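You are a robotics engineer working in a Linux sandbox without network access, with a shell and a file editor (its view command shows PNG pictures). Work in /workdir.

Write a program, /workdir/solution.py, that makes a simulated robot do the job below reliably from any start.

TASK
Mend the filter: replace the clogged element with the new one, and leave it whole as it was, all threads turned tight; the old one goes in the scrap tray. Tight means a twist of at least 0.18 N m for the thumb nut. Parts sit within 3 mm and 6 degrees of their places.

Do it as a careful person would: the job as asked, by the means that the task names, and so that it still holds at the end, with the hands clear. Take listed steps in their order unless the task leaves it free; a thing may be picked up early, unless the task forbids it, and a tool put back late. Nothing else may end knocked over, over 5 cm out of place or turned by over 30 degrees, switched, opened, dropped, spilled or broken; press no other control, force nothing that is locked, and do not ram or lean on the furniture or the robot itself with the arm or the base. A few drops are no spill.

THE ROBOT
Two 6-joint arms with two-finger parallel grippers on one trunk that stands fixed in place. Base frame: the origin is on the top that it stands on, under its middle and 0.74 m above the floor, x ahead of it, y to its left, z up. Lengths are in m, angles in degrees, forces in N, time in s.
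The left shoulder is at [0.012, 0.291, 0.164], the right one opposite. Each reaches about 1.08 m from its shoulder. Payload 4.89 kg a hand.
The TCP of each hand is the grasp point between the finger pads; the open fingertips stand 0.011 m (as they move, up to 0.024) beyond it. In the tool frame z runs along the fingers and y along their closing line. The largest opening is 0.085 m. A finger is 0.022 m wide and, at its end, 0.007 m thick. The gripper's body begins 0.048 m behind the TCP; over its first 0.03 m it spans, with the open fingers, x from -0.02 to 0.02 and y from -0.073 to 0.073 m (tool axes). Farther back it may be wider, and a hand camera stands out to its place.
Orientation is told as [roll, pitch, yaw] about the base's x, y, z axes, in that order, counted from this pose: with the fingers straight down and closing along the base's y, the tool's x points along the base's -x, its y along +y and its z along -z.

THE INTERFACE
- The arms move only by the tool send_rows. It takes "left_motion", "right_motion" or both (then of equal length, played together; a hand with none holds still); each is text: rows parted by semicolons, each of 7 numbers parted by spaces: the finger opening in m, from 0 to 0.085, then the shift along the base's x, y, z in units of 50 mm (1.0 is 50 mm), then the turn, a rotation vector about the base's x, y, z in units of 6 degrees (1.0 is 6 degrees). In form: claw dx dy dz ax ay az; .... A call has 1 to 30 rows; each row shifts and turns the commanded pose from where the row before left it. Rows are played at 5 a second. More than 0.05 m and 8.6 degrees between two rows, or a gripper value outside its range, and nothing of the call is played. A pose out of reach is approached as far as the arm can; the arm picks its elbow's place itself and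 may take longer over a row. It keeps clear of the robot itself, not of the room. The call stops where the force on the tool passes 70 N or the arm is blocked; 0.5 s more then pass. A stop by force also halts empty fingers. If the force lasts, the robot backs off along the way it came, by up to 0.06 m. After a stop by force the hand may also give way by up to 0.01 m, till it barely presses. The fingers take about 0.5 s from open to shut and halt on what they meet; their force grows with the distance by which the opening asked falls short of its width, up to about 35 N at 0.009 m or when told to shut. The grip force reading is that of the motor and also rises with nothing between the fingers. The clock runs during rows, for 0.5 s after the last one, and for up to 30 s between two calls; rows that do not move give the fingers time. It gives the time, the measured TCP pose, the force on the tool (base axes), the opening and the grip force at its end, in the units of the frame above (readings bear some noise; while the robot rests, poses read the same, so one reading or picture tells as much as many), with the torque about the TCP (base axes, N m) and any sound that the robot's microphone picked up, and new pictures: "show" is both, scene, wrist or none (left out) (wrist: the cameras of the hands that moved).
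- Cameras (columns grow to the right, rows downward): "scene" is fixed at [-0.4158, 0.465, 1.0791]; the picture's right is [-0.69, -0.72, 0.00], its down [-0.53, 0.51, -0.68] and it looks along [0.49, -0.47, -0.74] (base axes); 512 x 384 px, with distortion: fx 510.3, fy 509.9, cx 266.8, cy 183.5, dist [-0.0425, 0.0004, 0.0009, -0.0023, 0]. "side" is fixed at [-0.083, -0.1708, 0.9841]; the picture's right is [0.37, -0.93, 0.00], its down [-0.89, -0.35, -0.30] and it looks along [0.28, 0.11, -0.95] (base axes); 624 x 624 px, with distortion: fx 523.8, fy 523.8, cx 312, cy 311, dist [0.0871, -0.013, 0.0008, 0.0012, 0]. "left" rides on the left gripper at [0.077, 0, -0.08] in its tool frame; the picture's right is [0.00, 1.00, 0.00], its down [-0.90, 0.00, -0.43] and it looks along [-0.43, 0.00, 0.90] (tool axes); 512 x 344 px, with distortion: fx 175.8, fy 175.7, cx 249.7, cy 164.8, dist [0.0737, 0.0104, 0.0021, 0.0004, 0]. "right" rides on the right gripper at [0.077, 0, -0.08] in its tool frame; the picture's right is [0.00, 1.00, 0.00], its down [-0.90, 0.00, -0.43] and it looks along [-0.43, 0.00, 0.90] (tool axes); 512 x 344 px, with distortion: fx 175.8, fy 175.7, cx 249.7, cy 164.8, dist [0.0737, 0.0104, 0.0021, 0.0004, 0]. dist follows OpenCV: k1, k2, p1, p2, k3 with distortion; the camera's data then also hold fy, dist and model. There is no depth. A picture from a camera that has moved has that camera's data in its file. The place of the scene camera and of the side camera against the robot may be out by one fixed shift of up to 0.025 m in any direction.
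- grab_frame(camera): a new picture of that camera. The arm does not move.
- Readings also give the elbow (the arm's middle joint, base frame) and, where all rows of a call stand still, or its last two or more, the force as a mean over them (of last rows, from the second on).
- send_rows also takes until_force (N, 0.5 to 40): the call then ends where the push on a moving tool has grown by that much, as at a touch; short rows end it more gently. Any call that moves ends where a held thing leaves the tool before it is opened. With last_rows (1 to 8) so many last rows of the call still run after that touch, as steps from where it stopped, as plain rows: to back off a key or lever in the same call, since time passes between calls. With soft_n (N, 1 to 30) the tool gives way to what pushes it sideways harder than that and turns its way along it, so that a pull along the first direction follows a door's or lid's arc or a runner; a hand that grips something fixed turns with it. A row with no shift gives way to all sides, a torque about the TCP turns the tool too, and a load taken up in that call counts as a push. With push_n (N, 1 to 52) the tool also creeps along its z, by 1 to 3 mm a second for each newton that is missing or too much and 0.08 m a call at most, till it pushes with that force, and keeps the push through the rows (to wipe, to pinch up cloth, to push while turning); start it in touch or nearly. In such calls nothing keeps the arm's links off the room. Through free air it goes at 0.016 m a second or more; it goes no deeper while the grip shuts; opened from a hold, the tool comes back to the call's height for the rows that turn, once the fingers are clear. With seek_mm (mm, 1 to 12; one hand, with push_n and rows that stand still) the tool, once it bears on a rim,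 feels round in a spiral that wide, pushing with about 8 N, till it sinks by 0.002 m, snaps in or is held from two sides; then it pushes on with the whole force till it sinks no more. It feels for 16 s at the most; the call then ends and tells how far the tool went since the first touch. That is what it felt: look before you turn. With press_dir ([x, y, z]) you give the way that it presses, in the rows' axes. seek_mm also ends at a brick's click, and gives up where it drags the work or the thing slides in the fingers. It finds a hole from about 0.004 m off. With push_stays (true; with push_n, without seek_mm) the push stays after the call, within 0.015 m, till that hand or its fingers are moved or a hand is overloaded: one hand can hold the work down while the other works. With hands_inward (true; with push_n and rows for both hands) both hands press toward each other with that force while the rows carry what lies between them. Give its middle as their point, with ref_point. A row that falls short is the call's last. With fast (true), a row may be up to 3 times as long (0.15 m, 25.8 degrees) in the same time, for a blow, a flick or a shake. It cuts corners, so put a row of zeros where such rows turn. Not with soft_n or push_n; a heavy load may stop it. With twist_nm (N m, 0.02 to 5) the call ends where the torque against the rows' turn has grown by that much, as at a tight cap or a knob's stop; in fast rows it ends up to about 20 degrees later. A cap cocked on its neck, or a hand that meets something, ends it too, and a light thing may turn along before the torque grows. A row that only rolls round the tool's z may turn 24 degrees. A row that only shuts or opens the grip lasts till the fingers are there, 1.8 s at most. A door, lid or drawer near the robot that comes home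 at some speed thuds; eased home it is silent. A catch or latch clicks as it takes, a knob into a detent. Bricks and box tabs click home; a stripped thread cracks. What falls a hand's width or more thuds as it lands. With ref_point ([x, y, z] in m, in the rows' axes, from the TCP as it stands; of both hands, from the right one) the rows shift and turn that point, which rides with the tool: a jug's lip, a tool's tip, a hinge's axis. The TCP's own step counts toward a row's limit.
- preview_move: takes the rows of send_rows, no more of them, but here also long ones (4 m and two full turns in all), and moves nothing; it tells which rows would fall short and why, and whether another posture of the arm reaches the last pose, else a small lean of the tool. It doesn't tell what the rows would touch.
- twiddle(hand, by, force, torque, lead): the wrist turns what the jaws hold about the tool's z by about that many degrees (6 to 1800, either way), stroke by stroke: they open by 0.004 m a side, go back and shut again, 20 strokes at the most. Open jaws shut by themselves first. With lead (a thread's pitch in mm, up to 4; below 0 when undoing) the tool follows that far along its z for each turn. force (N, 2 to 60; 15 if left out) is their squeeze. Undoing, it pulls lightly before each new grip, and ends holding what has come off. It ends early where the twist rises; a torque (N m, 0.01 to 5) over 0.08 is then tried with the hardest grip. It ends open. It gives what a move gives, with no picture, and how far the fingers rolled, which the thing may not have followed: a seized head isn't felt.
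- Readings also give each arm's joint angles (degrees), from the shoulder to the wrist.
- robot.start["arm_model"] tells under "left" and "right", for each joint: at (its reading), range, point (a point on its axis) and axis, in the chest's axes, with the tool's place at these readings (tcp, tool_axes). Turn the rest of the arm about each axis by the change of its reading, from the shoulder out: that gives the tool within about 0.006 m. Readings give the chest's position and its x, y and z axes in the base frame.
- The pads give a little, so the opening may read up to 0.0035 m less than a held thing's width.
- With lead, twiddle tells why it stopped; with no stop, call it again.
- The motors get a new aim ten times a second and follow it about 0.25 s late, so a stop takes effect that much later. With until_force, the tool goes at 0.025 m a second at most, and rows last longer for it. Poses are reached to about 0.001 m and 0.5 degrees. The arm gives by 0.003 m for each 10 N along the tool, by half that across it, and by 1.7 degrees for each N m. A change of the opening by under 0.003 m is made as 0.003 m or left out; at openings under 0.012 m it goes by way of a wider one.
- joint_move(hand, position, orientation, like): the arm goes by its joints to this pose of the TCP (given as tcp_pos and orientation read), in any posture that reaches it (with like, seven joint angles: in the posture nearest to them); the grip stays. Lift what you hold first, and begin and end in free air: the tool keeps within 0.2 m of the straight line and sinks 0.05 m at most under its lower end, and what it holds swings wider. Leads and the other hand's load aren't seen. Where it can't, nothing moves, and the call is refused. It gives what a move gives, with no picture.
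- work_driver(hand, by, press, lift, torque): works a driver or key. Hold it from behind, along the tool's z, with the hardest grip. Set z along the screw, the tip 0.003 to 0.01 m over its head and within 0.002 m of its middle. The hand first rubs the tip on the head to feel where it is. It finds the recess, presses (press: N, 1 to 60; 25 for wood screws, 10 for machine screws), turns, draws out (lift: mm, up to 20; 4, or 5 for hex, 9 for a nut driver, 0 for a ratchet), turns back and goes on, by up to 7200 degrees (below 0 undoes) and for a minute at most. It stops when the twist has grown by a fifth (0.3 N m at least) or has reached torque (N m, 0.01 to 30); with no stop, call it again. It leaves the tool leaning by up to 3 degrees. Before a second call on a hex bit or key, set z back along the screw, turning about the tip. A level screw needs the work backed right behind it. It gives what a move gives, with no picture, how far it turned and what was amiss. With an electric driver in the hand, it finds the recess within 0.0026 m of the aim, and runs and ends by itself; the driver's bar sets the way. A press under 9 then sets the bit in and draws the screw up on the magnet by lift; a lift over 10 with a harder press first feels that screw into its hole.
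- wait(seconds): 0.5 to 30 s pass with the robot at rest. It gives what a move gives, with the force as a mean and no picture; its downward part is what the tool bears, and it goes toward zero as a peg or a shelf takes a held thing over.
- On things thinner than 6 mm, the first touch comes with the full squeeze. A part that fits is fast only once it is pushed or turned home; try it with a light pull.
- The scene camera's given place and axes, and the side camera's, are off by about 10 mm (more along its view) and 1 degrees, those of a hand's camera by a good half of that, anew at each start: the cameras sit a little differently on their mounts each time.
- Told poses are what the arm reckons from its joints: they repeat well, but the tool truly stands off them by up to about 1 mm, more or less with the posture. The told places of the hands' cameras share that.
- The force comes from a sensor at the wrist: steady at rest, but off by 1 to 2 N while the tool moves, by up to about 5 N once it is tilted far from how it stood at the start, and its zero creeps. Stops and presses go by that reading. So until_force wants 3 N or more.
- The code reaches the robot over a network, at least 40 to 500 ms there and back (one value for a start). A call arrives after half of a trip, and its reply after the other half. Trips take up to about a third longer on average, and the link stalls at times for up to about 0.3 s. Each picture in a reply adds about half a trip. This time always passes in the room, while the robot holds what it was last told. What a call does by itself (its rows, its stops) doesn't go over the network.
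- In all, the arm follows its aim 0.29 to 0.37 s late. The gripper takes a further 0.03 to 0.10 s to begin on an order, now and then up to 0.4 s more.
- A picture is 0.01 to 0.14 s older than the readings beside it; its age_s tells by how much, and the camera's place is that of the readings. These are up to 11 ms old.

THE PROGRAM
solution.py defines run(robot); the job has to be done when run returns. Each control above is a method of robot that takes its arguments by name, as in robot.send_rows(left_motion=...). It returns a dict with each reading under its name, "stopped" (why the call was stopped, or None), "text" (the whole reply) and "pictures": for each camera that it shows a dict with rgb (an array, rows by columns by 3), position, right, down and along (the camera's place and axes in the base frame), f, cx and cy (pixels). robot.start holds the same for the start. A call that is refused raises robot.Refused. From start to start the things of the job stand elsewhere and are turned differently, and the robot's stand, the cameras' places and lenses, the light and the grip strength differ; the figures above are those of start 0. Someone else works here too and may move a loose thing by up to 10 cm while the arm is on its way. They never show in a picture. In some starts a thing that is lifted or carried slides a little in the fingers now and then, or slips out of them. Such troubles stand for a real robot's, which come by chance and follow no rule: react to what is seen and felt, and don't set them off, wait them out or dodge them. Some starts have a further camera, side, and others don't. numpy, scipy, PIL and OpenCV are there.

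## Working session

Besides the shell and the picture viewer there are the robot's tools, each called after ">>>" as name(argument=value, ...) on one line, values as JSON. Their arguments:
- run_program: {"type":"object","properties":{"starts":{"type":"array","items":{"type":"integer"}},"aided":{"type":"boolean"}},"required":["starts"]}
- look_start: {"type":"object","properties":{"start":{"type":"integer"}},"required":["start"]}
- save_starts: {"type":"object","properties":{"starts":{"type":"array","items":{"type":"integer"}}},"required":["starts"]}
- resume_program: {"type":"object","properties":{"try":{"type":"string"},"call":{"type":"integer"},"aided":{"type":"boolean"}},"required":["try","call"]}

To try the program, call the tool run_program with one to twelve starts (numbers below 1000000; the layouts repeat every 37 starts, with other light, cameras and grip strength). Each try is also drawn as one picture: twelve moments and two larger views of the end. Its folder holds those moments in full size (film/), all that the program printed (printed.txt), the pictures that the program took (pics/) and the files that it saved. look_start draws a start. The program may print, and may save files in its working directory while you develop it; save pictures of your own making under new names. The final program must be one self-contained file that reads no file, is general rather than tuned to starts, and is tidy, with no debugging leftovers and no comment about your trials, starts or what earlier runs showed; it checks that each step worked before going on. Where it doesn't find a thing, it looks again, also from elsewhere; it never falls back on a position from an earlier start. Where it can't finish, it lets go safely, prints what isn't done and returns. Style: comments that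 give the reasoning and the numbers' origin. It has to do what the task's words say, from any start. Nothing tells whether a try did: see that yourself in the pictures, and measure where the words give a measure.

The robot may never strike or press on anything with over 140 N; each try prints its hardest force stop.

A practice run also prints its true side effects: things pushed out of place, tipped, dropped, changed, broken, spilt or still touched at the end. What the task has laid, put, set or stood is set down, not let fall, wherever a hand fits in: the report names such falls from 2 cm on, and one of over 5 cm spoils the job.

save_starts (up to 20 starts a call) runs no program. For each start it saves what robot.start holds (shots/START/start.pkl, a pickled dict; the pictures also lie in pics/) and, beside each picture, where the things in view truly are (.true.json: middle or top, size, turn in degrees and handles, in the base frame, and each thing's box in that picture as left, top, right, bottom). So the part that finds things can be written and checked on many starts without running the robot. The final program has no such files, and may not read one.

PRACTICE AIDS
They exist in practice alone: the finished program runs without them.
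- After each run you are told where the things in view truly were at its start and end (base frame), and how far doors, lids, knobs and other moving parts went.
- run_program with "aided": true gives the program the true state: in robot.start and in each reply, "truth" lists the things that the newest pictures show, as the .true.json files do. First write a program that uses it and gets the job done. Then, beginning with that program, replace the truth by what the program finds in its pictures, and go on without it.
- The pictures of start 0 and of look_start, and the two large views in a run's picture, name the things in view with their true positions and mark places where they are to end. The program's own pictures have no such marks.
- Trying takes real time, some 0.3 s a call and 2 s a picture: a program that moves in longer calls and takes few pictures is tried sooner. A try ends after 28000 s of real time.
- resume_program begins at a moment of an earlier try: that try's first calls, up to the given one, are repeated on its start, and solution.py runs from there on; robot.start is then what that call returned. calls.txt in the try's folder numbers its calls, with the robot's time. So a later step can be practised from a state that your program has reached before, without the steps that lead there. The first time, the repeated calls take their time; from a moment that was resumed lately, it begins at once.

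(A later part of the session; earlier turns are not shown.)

```bash
cd /workdir; ls; wc -l src/*; cat build.sh; cat src/d_job.py
```

```text
__pycache__
bench_see.py
build.sh
core.py
data.py
ex.py
f_carry.py
f_data.py
f_drop.py
f_probe.py
f_tight.py
feas.py
geo.py
ih.sh
lib0.py
lib1.py
lie.py
log.txt
mock.py
mont.py
pics
rs.sh
runs
shots
shots.py
solution.py
src
src_v1
src_v2
src_v3
start0
stats.sh
sub.py
t1.py
t10.py
t11.py
t12.py
t13.py
t14.py
t2.py
t3.py
t4.py
t5.py
t6.py
t7.py
t8.py
t9.py
tab.py
truth.py
tv.py
v
  397 src/a_geom.py
  414 src/b_see.py
  118 src/c_hand.py
  753 src/d_job.py
   49 src/e_dev.py
 1731 total
#!/bin/bash
cd /workdir; cat src/0_*.py src/[a-e]_*.py > core.py 2>/dev/null; true


# ---------------------------------------------------------------------------------------------
# Both arms at the bench: getting about, and knowing where things are
# ---------------------------------------------------------------------------------------------

LOOK_OVER = 0.05    # from this far above a hold the fingers are clear and do not hide the part
PEEP = 0.056        # the opening at which the camera sees any part between the fingers
OVERLOOKS = 0, 0.14, -0.14      # the y from which to look over the bench, and round the mast
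YAWS = np.arange(-60, 251, 10)  # those of the right hand; the left hand's are their mirror image


class Worker:
    """Works with one arm at a time: the bench is too narrow for two."""

    def __init__(self, robot):
        self.hands = [Hand(robot, 'left'), Hand(robot, 'right')]
        self.bench = Bench()
        self.hand = None        # the arm at work; the other one is swung aside
        self.views = []         # those of the untouched bench
        self.first_looks = {}   # by (hand, y): the pose and the view of overlook()
        self.bare = None        # the cells of the grid that are fit to stand a part on

    def other(self, hand):
        return self.hands[hand is self.hands[0]]

    def room(self, hand, poses, opening, load=None, ignore=()):
        """Clearance at the poses, with the other arm out of the way."""
        other = self.other(hand)
        aside = other.pose if self.hand is hand else self.way_aside(other)[-1]
        return self.bench.clearance(hand.side, poses, opening, aside, load, ignore)

    def room_down(self, hand, poses, load, ignore=()):
        """Clearance for coming straight down to each pose, to take or leave this load there."""
        columns = np.concatenate([lifted(poses, up) for up in np.linspace(0, LOOK_OVER, 4)])
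        ignore = [load.part, 'bench', *ignore]
        return self.room(hand, columns, load.width + FINGER_ROOM, None, ignore).reshape(4, -1).min(0)

    def best_pose(self, hand, load, xy, ignore=()):
        """The pose with most room in which this load rests at xy, and that room."""
        pitch, _, next_hold = load.way_up()
        poses = np.array([pose_at(xy, 0, -hand.side * yaw, pitch) for yaw in YAWS])
        axes = tool_axes(poses)
        poses[:, :3] -= axes @ load.lie[:3]
        poses[:, 2] += rest_height(load.part, axes @ load.lie[3:])
        poses[:, 2] = np.maximum(poses[:, 2], tip_drop(load.width, pitch))
        poses[:, 2] += self.bench.floor(load.part, xy)
        room = self.room_down(hand, poses, load, ignore)
        if next_hold:
            again = np.array([pose_at(xy, load.part.radius + 0.012, yaw + next_hold[1], next_hold[0])
                              for yaw in poses[:, 5]])
            room = np.minimum(room, self.room_down(hand, again, load))
        # Near 140 degrees the camera points away from both the mast and the leaflet.
        best = np.argmax(np.minimum(room, AMPLE) - 5e-5 * np.abs(YAWS - 140))
        return poses[best], room[best]

    @staticmethod
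    def lookout(hand, yaw=90):
        """High over the bench, clear of the mast and, with its elbow, of a wall behind."""
        return pose_at([0.22, hand.side * 0.14], 0.36, -hand.side * yaw)

    def way_aside(self, hand):
        """Poses that swing an arm outward about its foot, as far as the leaflet lets it.

        Its shoulder then no longer hangs over the bench. The hand stays close in while it passes
        the wall, and then stretches out so that the elbow does not lean back over the work.
        """
        foot = SHOULDER[:2] * [1, hand.side]
        bearings = np.arange(-54, 91, 12)
        radii = np.interp(bearings, [-54, -30, 20, 70], [0.32, 0.3, 0.3, 0.45])
        heights = np.interp(bearings, [-54, 0], [0.4, 0.5])
        way = np.array([pose_at(foot + r * heading(hand.side * a), z, hand.side * (a - 36))
                        for a, r, z in zip(bearings, radii, heights)])
        room = self.bench.clearance(hand.side, way, 0.085, self.lookout(self.other(hand)))
        return way[:max(1, np.cumprod(room > 0.015).sum())]

    def use(self, hand):
        """Let this arm work, with the other one swung aside."""
        if self.hand is hand:
            return
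        idle = self.other(hand)
        if self.hand:
            self.travel(self.lookout(idle))
        idle.go(*self.way_aside(idle))
        if self.hand:
            hand.go(*self.way_aside(hand)[::-1], self.lookout(hand))
        self.hand = hand

    def travel(self, goal):
        """Go to a pose by the shortest way that has room."""
        hand = self.hand
        start = hand.at()
        ends = self.room(hand, [start, goal], hand.opening, hand.load)
        margin = CARRY if hand.load else AMPLE

        def spare(poses):
            """The room beyond what is wanted; near its ends a way has no more than they have."""
            room = self.room(hand, poses, hand.opening, hand.load)
            wanted = [room_there + 0.1 * np.linalg.norm(poses[:, :2] - end[:2], axis=1)
                      for room_there, end in zip(ends, (start, goal))]
            return room - np.clip(np.minimum(*wanted), SCANT, margin) + 0.002

        def way(corners, low):
            """A way past these corners: as low as there is room for, or else level and high."""
            levels = (min if low else max)(start[2], goal[2]) + 0.3 * np.linspace(0, 1, 13) ** 2
            levels = np.unique(np.r_[levels, max(start[2], goal[2])])
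            track = between(*np.array(corners) * [1, 1, 0, 1, 1, 1])
            table = np.repeat(track[:, None], len(levels), 1)
            table[..., 2] = levels
            spares = np.minimum(spare(table.reshape(-1, 6)), 0).reshape(len(track), -1)
            heights = levels[np.argmax(spares - 0.001 * levels, 1)]
            heights[[0, -1]] = np.maximum(heights[[0, -1]], [start[2], goal[2]])
            track[:, 2] = ndimage.maximum_filter1d(heights, 3) if low else heights.max()
            return [start, *track, goal]

        yaws = [(start[5] + goal[5]) / 2, -hand.side * 140, -hand.side * 190]
        vias = [pose_at([x, y], 0, yaw) for x in (0.11, 0.16, 0.21)
                for y in np.arange(-0.2, 0.21, 0.1) for yaw in yaws]
        vias.sort(key=lambda via: sum(np.hypot(*(via - end)[:2]) for end in (start, goal)))
        routes = [[]] + [[via] for via in vias]
        if start[4] or goal[4]:     # a leaning hand gets past things best by standing up first
            first, last = (pose_at(end, 0, end[5]) for end in (start, goal))
            routes = [each for via in routes for each in ([first, *via, last], via)]
        # An empty hand stays up if it can. A load is kept low, so that it has not far to fall.
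        styles = [True] if hand.load else [False, True]
        best, best_cost = None, np.inf
        for tried, (route, low) in enumerate(itertools.product(routes, styles)):
            path = np.array(way([start, *route, goal], low))
            climb = path[:, 2].max() - max(start[2], goal[2])
            # Each mm of missing room is as bad as a climb of 0.1 m; each detour adds a little.
            cost = climb + 100 * max(0, -0.001 - spare(between(*path)).min()) + 0.005 * tried
            cost += 0.3 * (low and not hand.load)
            if cost < best_cost:
                best, best_cost = path, cost
            if best_cost < (0.02 if hand.load else 0.08) + 0.025 * tried:
                break
        least = self.room(hand, between(*best), hand.opening, hand.load).min()
        if least < min(SCANT, ends.min() - 0.001):
            self.shun(goal)
            raise Mishap(f'the {hand.name} arm has no clear way to {goal[:3].round(3)}')
        dbg('  travel', mm(ends), mm(best_cost), mm(least), [mm(p[:3]) for p in bends(best)])
        hand.go(*bends(best)[1:], step=0.02 if hand.load else 0.04, still=1)

    def shun(self, place):
        """Stand no more parts round this place."""
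        self.bare &= np.linalg.norm(GRID - place[:2], axis=-1) > 0.04

    # ----- finding things -----

    def survey(self):
        """Find the leaflet, the filter, the tray and the new element from high up."""
        # The arm that is nearer to the middle makes way first; each begins by backing off the wall.
        for hand in sorted(self.hands, key=lambda hand: hand.side * hand.pose[1]):
            up = hand.at(hand.aim[:2] - [0.03, 0], max(0.36, hand.aim[2]))
            hand.go(up, self.lookout(hand, 170), still=1)
            self.views.append(hand.look())
            hand.go(self.lookout(hand), turn=20, still=1)
        self.views += [hand.look() for hand in self.hands]
        missing = self.recognise()
        for yaw in (130, 50):
            if missing:
                for hand in self.hands:
                    hand.go(self.lookout(hand, yaw), still=1)
                    self.views.append(hand.look())
                    hand.go(self.lookout(hand))
                missing = self.recognise()
        if missing:
            raise Unfinished(f'cannot see the {" or the ".join(missing)}')
        self.bare = bare_bench(self.views)

    def recognise(self):
        """Enter what the views show on the bench; returns the names of what they do not show."""
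        bench = self.bench
        bench.card, card = find_card(self.views)
        bench.plate, plate = find_filter(self.views, bench.card)
        bench.tray, tray = find_tray(self.views, bench.card)
        place, element = find_element(self.views, bench.card)
        bench.lies[NEW] = standing(NEW, place[:2])
        self.place_filter(bench.stud)
        # Each least fit lies between that of the thing, half hidden, and that of a look-alike.
        fits = {'leaflet': card > 0.18, 'filter': plate > 0.19, 'scrap tray': tray > 0.25,
                NEW.name: element > 0.2}
        say('survey', bench.card.round(3), bench.plate.round(3), bench.tray.round(3), place.round(3), np.round([card, plate, tray, element], 2))
        return [name for name, seen in fits.items() if not seen]

    def place_filter(self, xy):
        self.bench.plate[:2] = xy
        self.bench.lies.update({part: standing(part, xy, part.home) for part in STACK})

    def look_poses(self, hand, xy, z):
        """Poses at height z over a place, facing different ways, or as little off as can be."""
        inward = unit(self.bench.stud + [0.03, 0] - xy)
        for rise, slant in itertools.product(np.arange(0, 0.2, 0.01), (0, 0.7)):
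            poses = np.array([pose_at(xy + slant * rise * inward, z + rise, -hand.side * yaw)
                              for yaw in range(70, 231, 10)])
            clear = self.room(hand, poses, PEEP) > 0.01
            if clear.sum() > 4:
                return poses[clear]
        return poses[:0]

    def look_round(self, xy, z, count):
        """Pictures of a place from several sides."""
        hand, views = self.hand, []
        poses = self.look_poses(hand, xy, z)[::-1 if abs(hand.aim[5]) > 150 else 1]
        if len(poses):
            hand.set_grip(PEEP)
            for pose in poses[np.linspace(0, len(poses) - 1, count).astype(int)]:
                self.travel(pose)
                views.append(hand.look())
        return views

    def calibrate_camera(self):
        """Fit the camera's seat, and with it the places of filter and leaflet; returns success."""
        bench, sightings = self.bench, []
        for rise, count in ((0.1, 2), (0.04, 3)):
            for view in self.look_round(bench.stud, NUT.home + rise, count):
                found, fit = find_rims(view, FILTER_RIMS, NUT.home, bench.stud, 0.025)
                dbg('  sight', mm(found), round(fit, 2))
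                if fit > 0.35:
                    sightings.append((view, found))
        if len(sightings) < 3:
            return False
        self.place_filter(calibrate(sightings, bench.stud))
        say('calibrated', self.hand.name, mm(bench.stud), mm(self.hand.camera.mount[:3]))
        views = [view for view in self.views if view.camera is self.hand.camera]
        views += [view for view, _ in sightings]
        bench.card = find_card(views)[0]
        bench.plate[2] = find_filter(views, bench.card)[0][2]
        return True

    def overlook(self, y=0.0):
        """A picture of the whole bench from high up, compared with the first one from there."""
        hand = self.hand
        pose, first = self.first_looks.get((hand, y), (None, None))
        if pose is None:
            poses = np.array([pose_at([x, y], z, -hand.side * yaw) for z in (0.28, 0.32, 0.36)
                              for x in (0.16, 0.19, 0.22) for yaw in (180, 165, 150)])
            pose = poses[np.minimum(self.room(hand, poses, 0.085), AMPLE).argmax()]
        self.travel(pose)
        view = hand.look()
        view.compare(first or view)
        self.first_looks[hand, y] = pose, first or view
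        return view

    def follow_tray(self, view):
        """Take note if the tray has been moved; returns whether it has."""
        bench = self.bench
        tray, fit = find_tray([view], bench.card)
        nearby = np.linalg.norm(GRID - bench.tray[:2], axis=-1) < 0.008
        moved = fit > max(0.4, find_tray([view], bench.card, nearby)[1] + 0.15)
        say('tray', moved, mm(tray[:2] - bench.tray[:2]), round(fit, 2))
        if moved:
            bench.tray = tray
        return moved

    def review(self):
        """Take note of loose things that someone has moved, so as to keep clear of them."""
        view, bench = self.overlook(), self.bench
        self.follow_tray(view)
        for part, lie in bench.lies.items():
            likeness = Likeness(view, part, view.beside(bench.card))
            if bench.on_stud(lie) or best_lie([likeness], lie[None], bench)[1] > SURE[part]:
                continue
            found, fit = find_part(view, part, bench)
            say('review', part.name, mm(lie[:2]), found is not None and mm(found[:2]), round(fit, 2))
            # A part that is merely hidden fits nowhere; a moved one stands within 0.1 on the bench.
            if (fit > SURE[part] and np.linalg.norm(found[:2] - lie[:2]) < 0.12
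                    and abs(found[5]) > 0.9 and not bench.floor(part, found[:2])):
                lie[:2] = found[:2]

    def sight(self, part):
        """Hover over a part that stands on the bench and find its exact place."""
        hand, lie = self.hand, self.bench.lies[part]
        for _ in range(3):
< truncated lines 335-483 >
...):
            self.release()
            raise Mishap(f'the {part.name} does not come up')

    def plan_right(self, part):
        """Ways to take a part and stand it up, the best first, as (hand, hold, load, place)."""
        lie = self.bench.lies[part]
        ways, places = [], {}
        for pose, load, cost in holds(part, lie, lie[2] - rest_height(part, lie[3:])):
            for hand in self.hands:
                if YAWS[0] <= -hand.side * pose[5] <= YAWS[-1]:
                    room = self.room_down(hand, pose[None], load)[0]
                    if room > 0:    # the fingers come down by touch; each mm is worth 3 degrees
                        extra = 5 * (hand is not self.hand) - 3000 * min(room, 0.012)
                        ways.append((cost + extra, hand, pose, load))
        for _, hand, pose, load in sorted(ways, key=lambda way: way[0]):
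            kind = hand, *load.way_up()[::2]
            if places.get(kind, True) is not None:  # where one such load has no place, none has
                places[kind] = self.free_spot(hand, load)
            if places[kind] is not None:
                yield hand, pose, load, places[kind]

    def set_right(self, part):
        """Take a part that lies over, or in a tight place, aslant and stand it in the open.

        The wrist turns it by a right angle at most; one that is upside down needs this twice.
        """
        for hand, pose, load, place in itertools.islice(self.plan_right(part), 10):
            self.use(hand)
            say('set right', part.name, hand.name, mm(pose[:3]), pose[3:].round(), load.width, np.round(load.way_up()[:2]), mm(place[:3]), place[3:].round())
            if hand.reaches(pose) and hand.reaches(place):
                hand.set_grip(load.width + FINGER_ROOM)
                self.travel(lifted(pose, LOOK_OVER))
                self.grasp(pose, load)
                self.lift()
                self.travel(lifted(place, CARRY))
                self.set_down(place)
                return self.find(part, self.bench.lies[part][:2])
        raise Mishap(f'neither arm can get at the {part.name}')

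    def fetch(self, part, room_at_goal):
        """Take a part by its top, from wherever it is, with an arm that has room for it."""
        self.review()
        first = self.hand if part in (OLD, NEW) else self.main
        for _ in range(8):
            if self.bench.lies[part][5] > UPRIGHT:
                rooms = {hand: self.take_pose(hand, part)[1] for hand in self.hands}
                hand = (self.choose(lambda hand: min(rooms[hand], room_at_goal(hand)), first)
                        or self.choose(rooms.get))
                if hand:
                    break
            self.set_right(part)
        else:
            raise Unfinished(f'the {part.name} cannot be stood upright')
        self.use(hand)
        hand.set_grip(part.width + FINGER_ROOM)
        lie = self.bench.lies[part]
        if part is NUT and self.bench.on_stud(lie):
            self.unscrew(top_of(NUT, lie))
        else:
            if not self.bench.on_stud(lie):
                self.sight(part)
            pose, _ = self.take_pose(hand, part)
            pose[2] = grip_height(part, top_of(part, lie))
            if self.bench.on_stud(lie):
                self.travel(lifted(pose, LOOK_OVER))
            else:
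                pose[5] = hand.aim[5]
            self.grasp(pose, Load.by_top(part))
        self.lift()
        dev_event(self, 'lifted', part)

    # ----- putting -----

    def release(self):
        """Let go of the load, which is then taken to stand there, and go straight up."""
        hand, load = self.hand, self.hand.load
        xy = (hand.pose[:3] + tool_axes(hand.pose) @ load.lie[:3])[:2]
        top = self.bench.floor(load.part, xy) + load.part.height
        self.bench.lies[load.part], hand.load = standing(load.part, xy, top), None
        hand.set_grip(max(load.width, load.part.width) + FINGER_ROOM)
        hand.go(lifted(hand.at(), LOOK_OVER), step=0.015, still=1)

    def set_down(self, pose):
        """Lower the load to this pose, and let go only once it is felt to stand."""
        hand, part = self.hand, self.hand.load.part
        dev_event(self, 'above', part)
        touched = hand.lower(lifted(pose, -0.008))
        say('stand', part.name, touched, mm(hand.pose[2] - pose[2]))
        # It may have slid in the fingers, but not by more than they had of it.
        if not touched or hand.pose[2] - pose[2] > part.bite + 0.002:
            self.shun(pose)
            raise Mishap(f'the {part.name} was not felt to stand')
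        self.release()

    def lay_aside(self):
        pose = self.free_spot(self.hand, self.hand.load)
        if pose is None:
            raise Unfinished(f'there is no free place for the {self.hand.load.part.name}')
        self.travel(lifted(pose, CARRY))
        self.set_down(pose)

    def put_on_stud(self, top):
        """Lower the load over the stud until its top is down at this height."""
        hand, part, stud = self.hand, self.hand.load.part, self.bench.stud
        pose, room = self.stud_pose(hand, part)
        if room < SCANT:
            raise Mishap(f'the {hand.name} arm has no room at the filter')
        self.travel(pose_at(stud, grip_height(part, STUD_TOP + CARRY + part.height), pose[5]))
        dev_event(self, 'over stud', part)
        z = grip_height(part, top)
        hand.lower(hand.at(stud, z - 0.005))
        say('on stud', part.name, mm(hand.pose[2] - z), mm(hand.pose[:2] - stud))
        if hand.pose[2] > z + HOME:     # it bears on the stud's tip or on a rim
            hand.move(still=5, free=False, push_n=6, seek_mm=4)
            say('sought', part.name, mm(hand.pose[2] - z), mm(hand.pose[:2] - stud))
        if hand.pose[2] > z + HOME:     # it is on the stud, but caught on a step
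            hand.move(*[hand.at(stud + off) for off in ring(0.0015, 8)] * 2, hand.at(stud),
                      free=False, push_n=4)
            say('wiggled', part.name, mm(hand.pose[2] - z), mm(hand.pose[:2] - stud))
        if hand.pose[2] > z + HOME:
            raise Mishap(f'the {part.name} does not go home')

    # ----- the nut -----

    def stroke_ends(self):
        """The yaws between which the fingers can turn the nut: (lower, higher)."""
        yaws = np.sort(-self.hand.side * np.arange(50, 231, 5))
        poses = [pose_at(self.bench.stud, grip_height(NUT, NUT.home), yaw) for yaw in yaws]
        room = self.room(self.hand, poses, NUT.width + 0.01, ignore=['filter'])
        runs, _ = ndimage.label(room > min(0.012, 0.4 * room.max()))
        if not runs.any():
            raise Unfinished('there is no room to turn the nut')
        yaws = yaws[runs == np.bincount(runs[runs > 0]).argmax()]
        middle = (yaws[0] + yaws[-1]) / 2
        return max(yaws[0], middle - 72), min(yaws[-1], middle + 72)

    def feel_top(self):
        """Touch the nut's top with the nearly shut fingers; returns the TCP's height there."""
        hand, z = self.hand, NUT.home + tip_reach(0.012)
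        hand.set_grip(0.012)
        self.travel(pose_at(self.bench.stud, z + 0.012, np.mean(self.stroke_ends())))
        touched = hand.lower(hand.at(self.bench.stud, z - 0.004))
        felt = hand.pose[2]
        hand.go(hand.at(z=z + 0.012))
        if not touched:
            raise Unfinished('the nut is not felt on the filter')
        say('top', mm(felt - z))
        return felt

    def regrip(self, z, yaw):
        """Let go of the nut, swing back to this yaw and take it again."""
        hand = self.hand
        load, hand.load = hand.load, None
        hand.set_grip(NUT.width + 0.01)
        hand.go(pose_at(self.bench.stud, z, yaw), turn=24)
        hand.load = load
        hand.set_grip(NUT.width - 0.012)

    def stroke(self, z, yaw, **options):
        """Turn the held nut to this yaw. The nut draws the hand toward the stud's true axis."""
        hand, start = self.hand, self.hand.pose[:2]
        why = hand.move(pose_at(self.bench.stud, z, yaw), turn=24, free=False, **options)
        self.bench.plate[:2] += 0.3 * ((start + hand.pose[:2]) / 2 - self.bench.stud)
        return why

    def nut_is_free(self):
        """Pull by 3.5 mm, which is some 10 N if the thread holds, and see if the hand rises."""
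        hand = self.hand
        z, before = hand.aim[2], hand.pose[2]
        hand.move(hand.at(z=z + 0.0035), still=1, free=False)
        if hand.pose[2] - before > 0.0018 and hand.force[2] > -3:
            return True
        hand.move(hand.at(z=z), free=False)
        return False

    def unscrew(self, top):
        """Take the nut, whose top is at this height, and turn it until it is off its thread."""
        low, high = self.stroke_ends()
        home, z = grip_height(NUT, NUT.home), grip_height(NUT, top)
        self.hand.set_grip(NUT.width + 0.01)
        self.travel(pose_at(self.bench.stud, z + 0.022, low))
        self.grasp(pose_at(self.bench.stud, z, low), Load.by_top(NUT))
        for _ in range(int(12 * 360 / (high - low))):
            z = min(z + (high - low) / 360 * THREAD, home + 0.011)
            self.stroke(z, high)
            # The stud reaches some 6 mm up into the nut.
            if z > home + 0.005 and self.nut_is_free():
                say('free after', round((z - home) / THREAD, 2), mm(self.bench.stud))
                return
            self.regrip(z, low)
        raise Unfinished('the nut does not come off')

    def tighten(self, z, yaw):
        """Turn on in small steps; returns whether the nut then holds 1.5 times the twist asked."""
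        hand = self.hand
        self.regrip(z, yaw)
        idle, most = hand.twist, 0
        for step in range(1, 13):
            hand.move(hand.at(yaw=yaw - 3 * step), free=False)
            most = max(most, hand.twist - idle)
            if most > 0.4:      # near what the pads can pass on
                break
        say('tighten', 3 * step, round(most, 2), round(idle, 2))
        return most > 1.5 * TIGHT

    def screw_down(self):
        """Run the nut down from the start of its thread, pressing lightly, and tighten it."""
        hand, (low, high) = self.hand, self.stroke_ends()
        home, z = grip_height(NUT, NUT.home), self.hand.pose[2]
        for _ in range(int(12 * 360 / (high - low))):
            z = max(home, z - (hand.aim[5] - low) / 360 * THREAD)
            if self.stroke(z - 0.0005, low, twist_nm=0.12) and self.tighten(z, high):
                return
            self.regrip(z, high)
        raise Mishap('the nut does not get tight')

    # ----- the steps -----

    def take_off(self, part):
        self.fetch(part, lambda hand: AMPLE)
        self.lay_aside()
        self.sight(part)

    def is_scrapped(self):
        """Whether the old element is down inside the tray."""
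        lie = self.bench.lies[OLD]
        return self.bench.in_tray(lie, 0.01) and lie[2] < TRAY_FLOOR + OLD.height / 2 + 0.005

    def scrap(self, part):
        if self.is_scrapped():
            return
        self.fetch(part, lambda hand: self.tray_pose(hand)[1])
        for _ in range(3):
            pose, room = self.tray_pose(self.hand)
            if room < SCANT:
                raise Mishap(f'the {self.hand.name} arm has no room at the tray')
            self.travel(lifted(pose, TRAY_RIM - TRAY_FLOOR + CARRY))
            if not self.follow_tray(self.hand.look()):
                break
        self.set_down(pose)
        self.sight(part)
        self.follow_tray(self.hand.look())
        if not self.is_scrapped():
            raise Mishap(f'the {part.name} is not in the tray')

    def fit(self, part):
        self.fetch(part, lambda hand: self.stud_pose(hand, part)[1])
        if part is NUT:
            self.put_on_stud(NUT.home + 0.007)      # where its thread starts
            self.screw_down()
        else:
            self.put_on_stud(part.home)
        self.release()
        # If anything in the stack were missing or askew, the nut would stand at another height.
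        if part is NUT and abs(self.feel_top() - self.whole) > HOME:
            raise Mishap('the nut does not sit as it did')

    def recover(self, part):
        """Get the hand empty and clear, and find out where the part is."""
        hand = self.hand
        if hand.load:   # a fresh hold mends a part that has slid or tilted in the fingers
            self.lift()
            self.lay_aside()
        else:
            above = lifted(hand.at(), LOOK_OVER)
            clear = self.room(hand, above, hand.opening, ignore=[part, 'filter', 'tray']) > 0
            hand.go(above if clear else hand.at(), step=0.015, still=5)
        self.find(part, self.bench.lies.get(part, hand.pose)[:2])

    def persist(self, step, part):
        """Do a step, and take it up again from wherever a mishap leaves its part."""
        trouble = None
        for _ in range(6):
            try:
                if trouble:
                    self.recover(part)
                return step(part)
            except Mishap as mishap:
                trouble = mishap
                print(f'Trying again: {mishap}.')
                say('MISHAP', mishap)
        raise Unfinished(trouble)

    def prepare(self):
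        """Find everything, and measure the filter while it is still whole."""
        self.survey()
        self.main = self.choose_main()
        for hand in (self.other(self.main), self.main):
            self.use(hand)
            calibrated = self.calibrate_camera() or self.calibrate_camera()
            for y in OVERLOOKS:
                self.overlook(y)
        if not calibrated:
            raise Unfinished('the top of the filter cannot be made out')
        self.whole = self.feel_top()

    def leave(self):
        """Put down whatever is held, and take the hand up and away."""
        hand = self.hand
        if hand and hand.load:
            with contextlib.suppress(Unfinished):
                self.lift()
                self.lay_aside()
        if hand and hand.load:
            with contextlib.suppress(Unfinished):
                hand.lower(hand.at(z=0.01))
                self.release()
        if hand:
            hand.move(lifted(hand.at(), 0.02), still=1)
            self.travel(self.lookout(hand))


def run(robot):
    job = Job(robot)
    steps = [('take off', job.take_off, part) for part in (NUT, BOWL, SEAT)]
    steps += [('scrap', job.scrap, OLD)]
    steps += [('fit', job.fit, part) for part in (NEW, SEAT, BOWL, NUT)]
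    try:
        job.prepare()
        while steps:
            job.persist(*steps[0][1:])
            del steps[0]
        print('Done: the filter is whole, its nut is tight and the old element is in the tray.')
    except (Unfinished, robot.Refused) as why:
        left = ', '.join(f'{verb} the {part.name}' for verb, _, part in steps)
        print(f'Stopped: {why}. Not done: {left}.')
    finally:
        with contextlib.suppress(Unfinished, robot.Refused):
            job.leave()
        dev_save()
```

```bash
cd /workdir; cat src/c_hand.py; cat src/e_dev.py; cat f_tight.py; cat sub.py
```

```text
# ---------------------------------------------------------------------------------------------
# One arm
# ---------------------------------------------------------------------------------------------


class Unfinished(Exception):
    """The job cannot go on."""


class Mishap(Unfinished):
    """A step went wrong, but may be tried again once its part has been found."""


class Hand:
    """Drives one arm to absolute poses, and keeps its latest readings."""

    def __init__(self, robot, name):
        self.robot, self.name = robot, name
        self.side = 1 if name == 'left' else -1
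        self.note(robot.start)
        self.aim = self.pose.copy()     # the commanded pose, from which rows count
        self.grip = 0.085               # the opening asked
        self.load = None
        self.camera = Camera()

    def note(self, reply):
        self.pose = np.r_[reply[f'{self.name}_tcp_pos'], reply[f'{self.name}_orientation']]
        # Yaw is told within one turn; the first and last joints say which turn it is.
        joints = reply[f'{self.name}_joint angles']
        self.pose[5] += 360 * round((self.side * (joints[6] - joints[0]) - self.pose[5]) / 360)
        self.force = np.array(reply[f'{self.name}_wrist_force'])
        self.twist = reply[f'{self.name}_torque'][2]
        self.opening = reply[f'{self.name}_opening']

    def rows(self, path, step, turn):
        rows = []
        for a, b in zip(path, path[1:]):
            spin = Rotation.from_matrix(tool_axes(b) @ tool_axes(a).T).magnitude()
            spin = max(np.degrees(spin), abs(b[5] - a[5]))
            count = max(np.linalg.norm(b[:3] - a[:3]) / step, spin / turn, 1)
            poses = np.linspace(a, b, int(np.ceil(count - 1e-6)) + 1)
            for p, q in zip(poses, poses[1:]):
                twist = Rotation.from_matrix(tool_axes(q) @ tool_axes(p).T).as_rotvec(degrees=True)
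                values = [self.grip, *(q[:3] - p[:3]) / 0.05, *twist / 6]
                rows.append(' '.join(f'{value:.5f}' for value in values))
        return rows

    def move(self, *path, grip=None, step=0.04, turn=8, still=0, free=True, **options):
        """Go through the poses. Returns why the move was stopped, or None.

        `free` says that nothing holds the tool off its aim at the end.
        """
        if grip is not None:
            self.grip = grip
        path = [self.aim, *(path or [self.aim])]
        path += path[-1:] * still
        rows = self.rows(path, step, turn)
        for first in range(0, len(rows), 30):
            motion = {f'{self.name}_motion': ';'.join(rows[first:first + 30])}
            reply = self.robot.send_rows(**motion, **options)
            self.note(reply)
            if reply['stopped']:
                break
        error = self.pose - path[-1]
        dev_move(self, reply, path[-1], options)
        short = np.abs(error[:3]).max() > (0.004 if free else 0.012) or abs(error[5]) > 8
        why = reply['stopped'] or ('it fell short' if short else None)
        # After a stop or a push the robot takes the pose that it has come to as its new aim.
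        self.aim = (self.pose if why or 'push_n' in options else path[-1]).copy()
        if free and not why:
            # Its aim also drifts a little; part of the error is only the joints' dead band.
            self.aim[:3] += error[:3] - 0.6 * np.clip(error[:3], -0.001, 0.001)
            self.aim[3:] += np.where(np.abs(error[3:]) > 0.7, error[3:], 0)
        # The fingers are asked to shut 8 mm past a load, so they tell when it has gone.
        if self.load and (self.opening < self.grip + 0.003 or 'left the tool' in reply['text']):
            part, self.load = self.load.part, None
            raise Mishap(f'the {part.name} has left the fingers')
        return why

    def go(self, *path, **options):
        """A move through free air, which has to arrive."""
        why = self.move(*path, **options)
        if why and np.linalg.norm(self.pose[:3] - path[-1][:3]) < 0.015:
            why = self.move(path[-1], still=1)
        if why:
            raise Mishap(f'the {self.name} arm did not get where it was sent: {why}')

    def lower(self, pose, force=4):
        """Go down gently to a pose, or to a touch before that. Returns whether it touched."""
        step = 0.002 if self.aim[2] - pose[2] < 0.035 else 0.004
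        return self.move(pose, step=step, until_force=force) is not None

    def at(self, xy=None, z=None, yaw=None):
        """The present aim with the given parts replaced."""
        pitch = 5 * round(self.aim[4] / 5)  # it is asked in such steps; a stop leaves it a bit off
        return pose_at(self.aim[:2] if xy is None else xy, self.aim[2] if z is None else z,
                       self.aim[5] if yaw is None else yaw, pitch)

        self.move(grip=min(opening, 0.085), free=False)

    def look(self):
        reply = self.robot.grab_frame(camera=self.name)
        dev_truth(reply)
        view = View(self.camera, reply['pictures'][self.name])
        for *point, radius in np.concatenate(finger_balls(self.opening)):
            middle = self.pose[:3] + tool_axes(self.pose) @ point
            view.blank(view.clear, circle(middle, middle - view.position, radius + 0.004))
        dev_view(view, reply)
        return view

    def reaches(self, pose):
        """Whether the robot, which knows its own links best, can get round its mast to a pose."""
        ahead = [pose_at([0.17, end[1]], 0.2, end[5]) for end in (self.aim, pose)]
        rows = ';'.join(self.rows([self.aim, *ahead, lifted(pose, 0.05), pose], 0.2, 60))
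        return 'fall short' not in self.robot.preview_move(**{f'{self.name}_motion': rows})['text']


LOG = open('log.txt', 'w')
def say(*a):
    print(*a, file=LOG, flush=True)
def dbg(*a):
    print(*a, file=LOG, flush=True)
def mm(v): return np.round(np.asarray(v) * 1000, 1).tolist()
NAMES = {'thumb nut': NUT, 'filter bowl': BOWL, 'spring seat': SEAT, 'new element': NEW, 'clogged element': OLD}
def dev_truth(reply):
    for t in reply.get('truth', []):
        if t['name'] in NAMES:
            dbg('        true', t['name'], t.get('centre'), t.get('yaw'), t.get('tilt'))
def dev_move(h, rd, goal, options):
    ex = [l[:150] for l in rd['text'].split('\n') if not l.startswith(('t:', 'left_', 'right_', 'chest', 'head pan', 'left joints', 'right joints'))]
    dbg('   ', h.name[0], rd['t'], mm(h.pose[:3]), h.pose[3:].round(1).tolist(), 'err', mm((h.pose - goal)[:3]), 'F', h.force.tolist(), 'Tz', rd[h.name + '_torque'][2], 'op', h.opening, options or '', *ex)
    if rd['stopped'] and not ('until_force' in options or 'twist_nm' in options or 'seek_mm' in options) or 'heard' in rd['text']:
        print('   !', rd['t'], mm(h.pose[:3]), *ex)

import pickle, copy
SHOTS = []
def dev_view(view, reply):
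    view.truth = reply.get('truth')
def dev_examine(job, part, xy, views, kind='close'):
    b = job.bench
    SHOTS.append(dict(kind=kind, part=part.name, xy=xy.copy(), bare=job.bare, card=b.card, tray=b.tray, plate=b.plate.copy(), lies={p.name: l.copy() for p, l in b.lies.items()},
                      views=[dict(picture=v.picture, mount=v.camera.mount.copy(), grey=v.camera.grey, clear=v.clear, changed=v.changed, truth=v.truth) for v in views]))
import os
FAULTS = None   # set by a test build
def dev_event(job, what, part):
    if not FAULTS:
        return
    faults = FAULTS.get((what, part.name))
    if not faults:
        return
    fault = faults.pop(0)
    hand = job.hand
    say('FAULT', what, part.name, fault); print('FAULT', what, part.name, fault)
    if fault[0] == 'aside':
        hand.go(hand.at(hand.aim[:2] + fault[1]), still=1)
    if fault[0] == 'tilt':
        here = hand.at()
        poses = [pose_at(here[:2], here[2] + up, yaw, fault[1]) for up in (0.0, 0.01, 0.02, 0.03, 0.05) for yaw in -hand.side * np.arange(60, 241, 20)]
        room = np.minimum(job.room(hand, poses, hand.opening, hand.load), 0.012)
        job.travel(poses[room.argmax()])
    hand.robot.send_rows(**{hand.name + '_motion': f'{min(hand.opening + 0.008, 0.085)} 0 0 0 0 0 0;' * 4 + f'{min(hand.opening + 0.008, 0.085)} 0 0 0 0 0 0'})
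    hand.set_grip(hand.grip)
def dev_save():
    pickle.dump(SHOTS, open('shots.pkl', 'wb'))


def nut_yaw(hand):
    r = hand.robot.grab_frame(camera=hand.name)
    return [t['yaw'] for t in r['truth'] if t['name'] == 'thumb nut'][0]
def turn(job, start, steps, step):
    hand = job.hand
    z = grip_height(NUT, NUT.home)
    job.regrip(z, start)
    idle, out = hand.twist, [f'{nut_yaw(hand):.0f}']
    for k in range(1, steps + 1):
        hand.move(hand.at(yaw=start + step * k), free=False)
        out.append(f'{hand.twist:.2f}@{nut_yaw(hand):.0f}')
    hand.load, load = None, hand.load
    hand.set_grip(0.04)
    print('turn', step, 'idle', idle, *out, 'released', nut_yaw(hand))
    hand.load = load
def run(robot):
    job = Job(robot)
    job.survey(); job.use(job.choose_main()); job.calibrate_camera()
    hand = job.hand
    low, high = job.stroke_ends()
    z = grip_height(NUT, NUT.home)
    hand.set_grip(NUT.width + 0.01)
    job.travel(pose_at(job.bench.stud, z + 0.022, low))
    print('before', nut_yaw(hand))
    job.grasp(pose_at(job.bench.stud, z, high), Load.by_top(NUT))
    turn(job, high, 15, -3)
    turn(job, high, 10, -3)
    turn(job, low, 25, 4)
    turn(job, high, 30, -4)
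    turn(job, low, 8, 3)
def sub(f, a, b, many=False):
    f='/workdir/src/'+{'a':'a_geom','b':'b_see','c':'c_hand','d':'d_job','e':'e_dev'}[f]+'.py'
    s=open(f).read(); assert s.count(a)==1 or (many and s.count(a)),(f,a,s.count(a))
    open(f,'w').write(s.replace(a,b))
def span(f, a, z, b):
    f='/workdir/src/'+{'a':'a_geom','b':'b_see','c':'c_hand','d':'d_job','e':'e_dev'}[f]+'.py'
    s=open(f).read(); assert s.count(a)==1,(f,a,s.count(a))
    i=s.index(a); j=s.index(z,i) if z else len(s)
    open(f,'w').write(s[:i]+b+s[j:])
```

```bash
cd /workdir; sed -n 255,420p src/d_job.py
```

```text
    def review(self):
        """Take note of loose things that someone has moved, so as to keep clear of them."""
        view, bench = self.overlook(), self.bench
        self.follow_tray(view)
        for part, lie in bench.lies.items():
            likeness = Likeness(view, part, view.beside(bench.card))
            if bench.on_stud(lie) or best_lie([likeness], lie[None], bench)[1] > SURE[part]:
                continue
            found, fit = find_part(view, part, bench)
            say('review', part.name, mm(lie[:2]), found is not None and mm(found[:2]), round(fit, 2))
            # A part that is merely hidden fits nowhere; a moved one stands within 0.1 on the bench.
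            if (fit > SURE[part] and np.linalg.norm(found[:2] - lie[:2]) < 0.12
                    and abs(found[5]) > 0.9 and not bench.floor(part, found[:2])):
                lie[:2] = found[:2]

    def sight(self, part):
        """Hover over a part that stands on the bench and find its exact place."""
        hand, lie = self.hand, self.bench.lies[part]
        for _ in range(3):
            pose, _ = self.best_pose(hand, Load.by_top(part), lie[:2])
            self.travel(pose_at(lie, top_of(part, lie) + LOOK_OVER, pose[5]))
            found, fit = find_rims(hand.look(), RIMS[part], top_of(part, lie), lie[:2], 0.025)
            say('sight', part.name, mm(found), mm(found - lie[:2]), round(fit, 2))
            if fit < 0.4:
                break
            shift, lie[:2] = np.linalg.norm(found - lie[:2]), found
            if shift < 0.006:
                return
        raise Mishap(f'the {part.name} does not stand where it should')

    def examine(self, part, xy):
        """Look closely for a part round a place; returns how it seems to lie, and that fit."""
        z = self.bench.floor(part, xy) + max(part.height, 2 * part.radius) + 0.04
        # The arm that can come nearer looks; a change of arms has to gain 5 cm.
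        ways = {hand: self.look_poses(hand, xy, z) for hand in self.hands}
        self.use(min(ways, key=lambda hand: min([1, *ways[hand][:, 2]]) + 0.05 * (hand is not self.hand)))
        views = self.look_round(xy, z, 3)
        if not views:
            return None, 0
        lie, fit = find_near(views, part, xy, self.bench)
        say('examine', part.name, mm(xy), mm(lie[:3]), lie[3:].round(2), round(fit, 2))
        dev_examine(self, part, xy, views)
        upright = standing(part, lie[:2], self.bench.floor(part, lie[:2]) + part.height)
        if lie[5] > UPRIGHT and lie[2] < upright[2] + 0.004 and not self.bench.on_stud(lie):
            lie = upright
        return lie, fit

    def find(self, part, xy):
        """Look for a part: first where it was last, then all over, from several places."""
        self.bench.lies.pop(part, None)
        places, (best, best_fit) = [xy], self.examine(part, xy)
        for y in OVERLOOKS * 3:
            if best_fit > SURE[part]:
                break
            view = self.overlook(y)
            lie, fit = find_part(view, part, self.bench, places)
            say('search', part.name, self.hand.name, y, lie is not None and mm(lie[:3]), round(fit, 2))
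            dev_examine(self, part, xy, [view], 'over')
            if fit > 0.3:
                places.append(lie[:2])
                lie, fit = self.examine(part, lie[:2])
                if fit > best_fit:
                    best, best_fit = lie, fit
        # Half hidden, it may fit no better than its look-alikes; then the fingers have to tell.
        if best_fit < 0.7 * SURE[part]:
            raise Unfinished(f'the {part.name} is nowhere to be seen')
        self.bench.lies[part] = best

    def choose(self, room_of, first=None):
        """The first choice or the arm at work if it has room, else whichever has more, or None."""
        first = first or self.hand
        if room_of(first) > 0.01:
            return first
        hand = max(self.hands, key=room_of)
        return hand if room_of(hand) > SCANT else None


# ---------------------------------------------------------------------------------------------
# The job
# ---------------------------------------------------------------------------------------------

THREAD = 0.001      # the stud's pitch
HOME = 0.002        # a part counts as home this near; whatever it can catch on holds it 4 mm up


class Job(Worker):
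    def __init__(self, robot):
        super().__init__(robot)
        self.main = None    # the arm that takes the filter apart and puts it together
        self.whole = None   # the height at which the nut's top was felt at first

    # ----- choosing places -----

    def stud_pose(self, hand, part):
        return self.best_pose(hand, Load.by_top(part), self.bench.stud, ['filter'])

    def free_spot(self, hand, load):
        """The pose that stands this load on the bare place nearest to the filter, or None."""
        bench = self.bench
        cells = GRID[::3, ::3][self.bare[::3, ::3]]
        cells = cells[(cells[:, 0] > 0) & (np.abs(cells[:, 1]) < 0.3) & ~bench.in_tray(cells)]
        cells = cells[bench.distance(raised(cells, 0.01), [load.part]) > load.part.radius + 0.025]
        for part, lie in bench.lies.items():    # leave room for the fingers round the others
            if part is not load.part and not bench.on_stud(lie):
                cells = cells[np.linalg.norm(cells - lie[:2], axis=1) > 0.08]
        cells = cells[np.argsort(np.linalg.norm(cells - bench.stud, axis=1))]
        best, best_room = None, 0.008
        for xy in cells[:150]:
            pose, room = self.best_pose(hand, load, xy)
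            if room > best_room:
                best, best_room = pose, room
            if room > 0.02:
                break
        return best

    def tray_pose(self, hand):
        """The best pose for standing the old element in the tray, 12 mm off its walls; the room."""
        slack = TRAY - TRAY_WALL - OLD.radius - 0.012
        spots = out_of(np.r_[[[0, 0]], outline(slack, 2)], self.bench.tray)
        ways = [self.best_pose(hand, Load.by_top(OLD), xy, ['tray']) for xy in spots]
        return max(ways, key=lambda way: min(way[1], 0.015))

    def take_pose(self, hand, part):
        lie = self.bench.lies[part]
        if self.bench.on_stud(lie):
            return self.stud_pose(hand, part)
        return self.best_pose(hand, Load.by_top(part), lie[:2])

    def choose_main(self):
        """The arm that can lay the three parts aside and leaves the least to the other."""
        def merit(hand):
            lies, laid = dict(self.bench.lies), 0
            rooms = [self.tray_pose(hand)[1], self.take_pose(hand, NEW)[1]]
            for part in (NUT, BOWL, SEAT):
                pose = self.free_spot(hand, Load.by_top(part))
                if pose is not None:
                    self.bench.lies[part] = standing(part, pose[:2])
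                    laid += 1
            self.bench.lies = lies
            say('merit', hand.name, laid, mm(rooms))
            return laid, sum(room > 0.01 for room in rooms), min(rooms)
        return max(self.hands, key=merit)

    # ----- taking -----

    def grasp(self, pose, load):
        """Come down round a part, from just above it, and shut the fingers on it."""
        hand, part = self.hand, load.part
        clear = min(part.bite + 0.006, hand.aim[2] - pose[2]) if not pose[4] else 0.03
        hand.go(lifted(pose, clear))
        if hand.lower(pose, force=6):
            raise Mishap(f'the fingers met something on the way down to the {part.name}')
        # The pads may square it up, and may catch the seat by its flange or by its narrower top.
        least = part.width if abs(load.lie[4]) < SKEW else min(part.width, part.height)
        hand.set_grip(least - 0.008)
        if not least - 0.004 < hand.opening < load.width + 0.003:
            hand.set_grip(max(load.width, hand.opening) + FINGER_ROOM)
            raise Mishap(f'the fingers did not find the {part.name}')
        hand.load = Load(part, hand.opening, load.lie)
        del self.bench.lies[part]

    def lift(self):
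        """Lift the load clear of the bench or of the stud."""
        hand, part, stud = self.hand, self.hand.load.part, self.bench.stud
        goal = lifted(hand.at(), CARRY)
```

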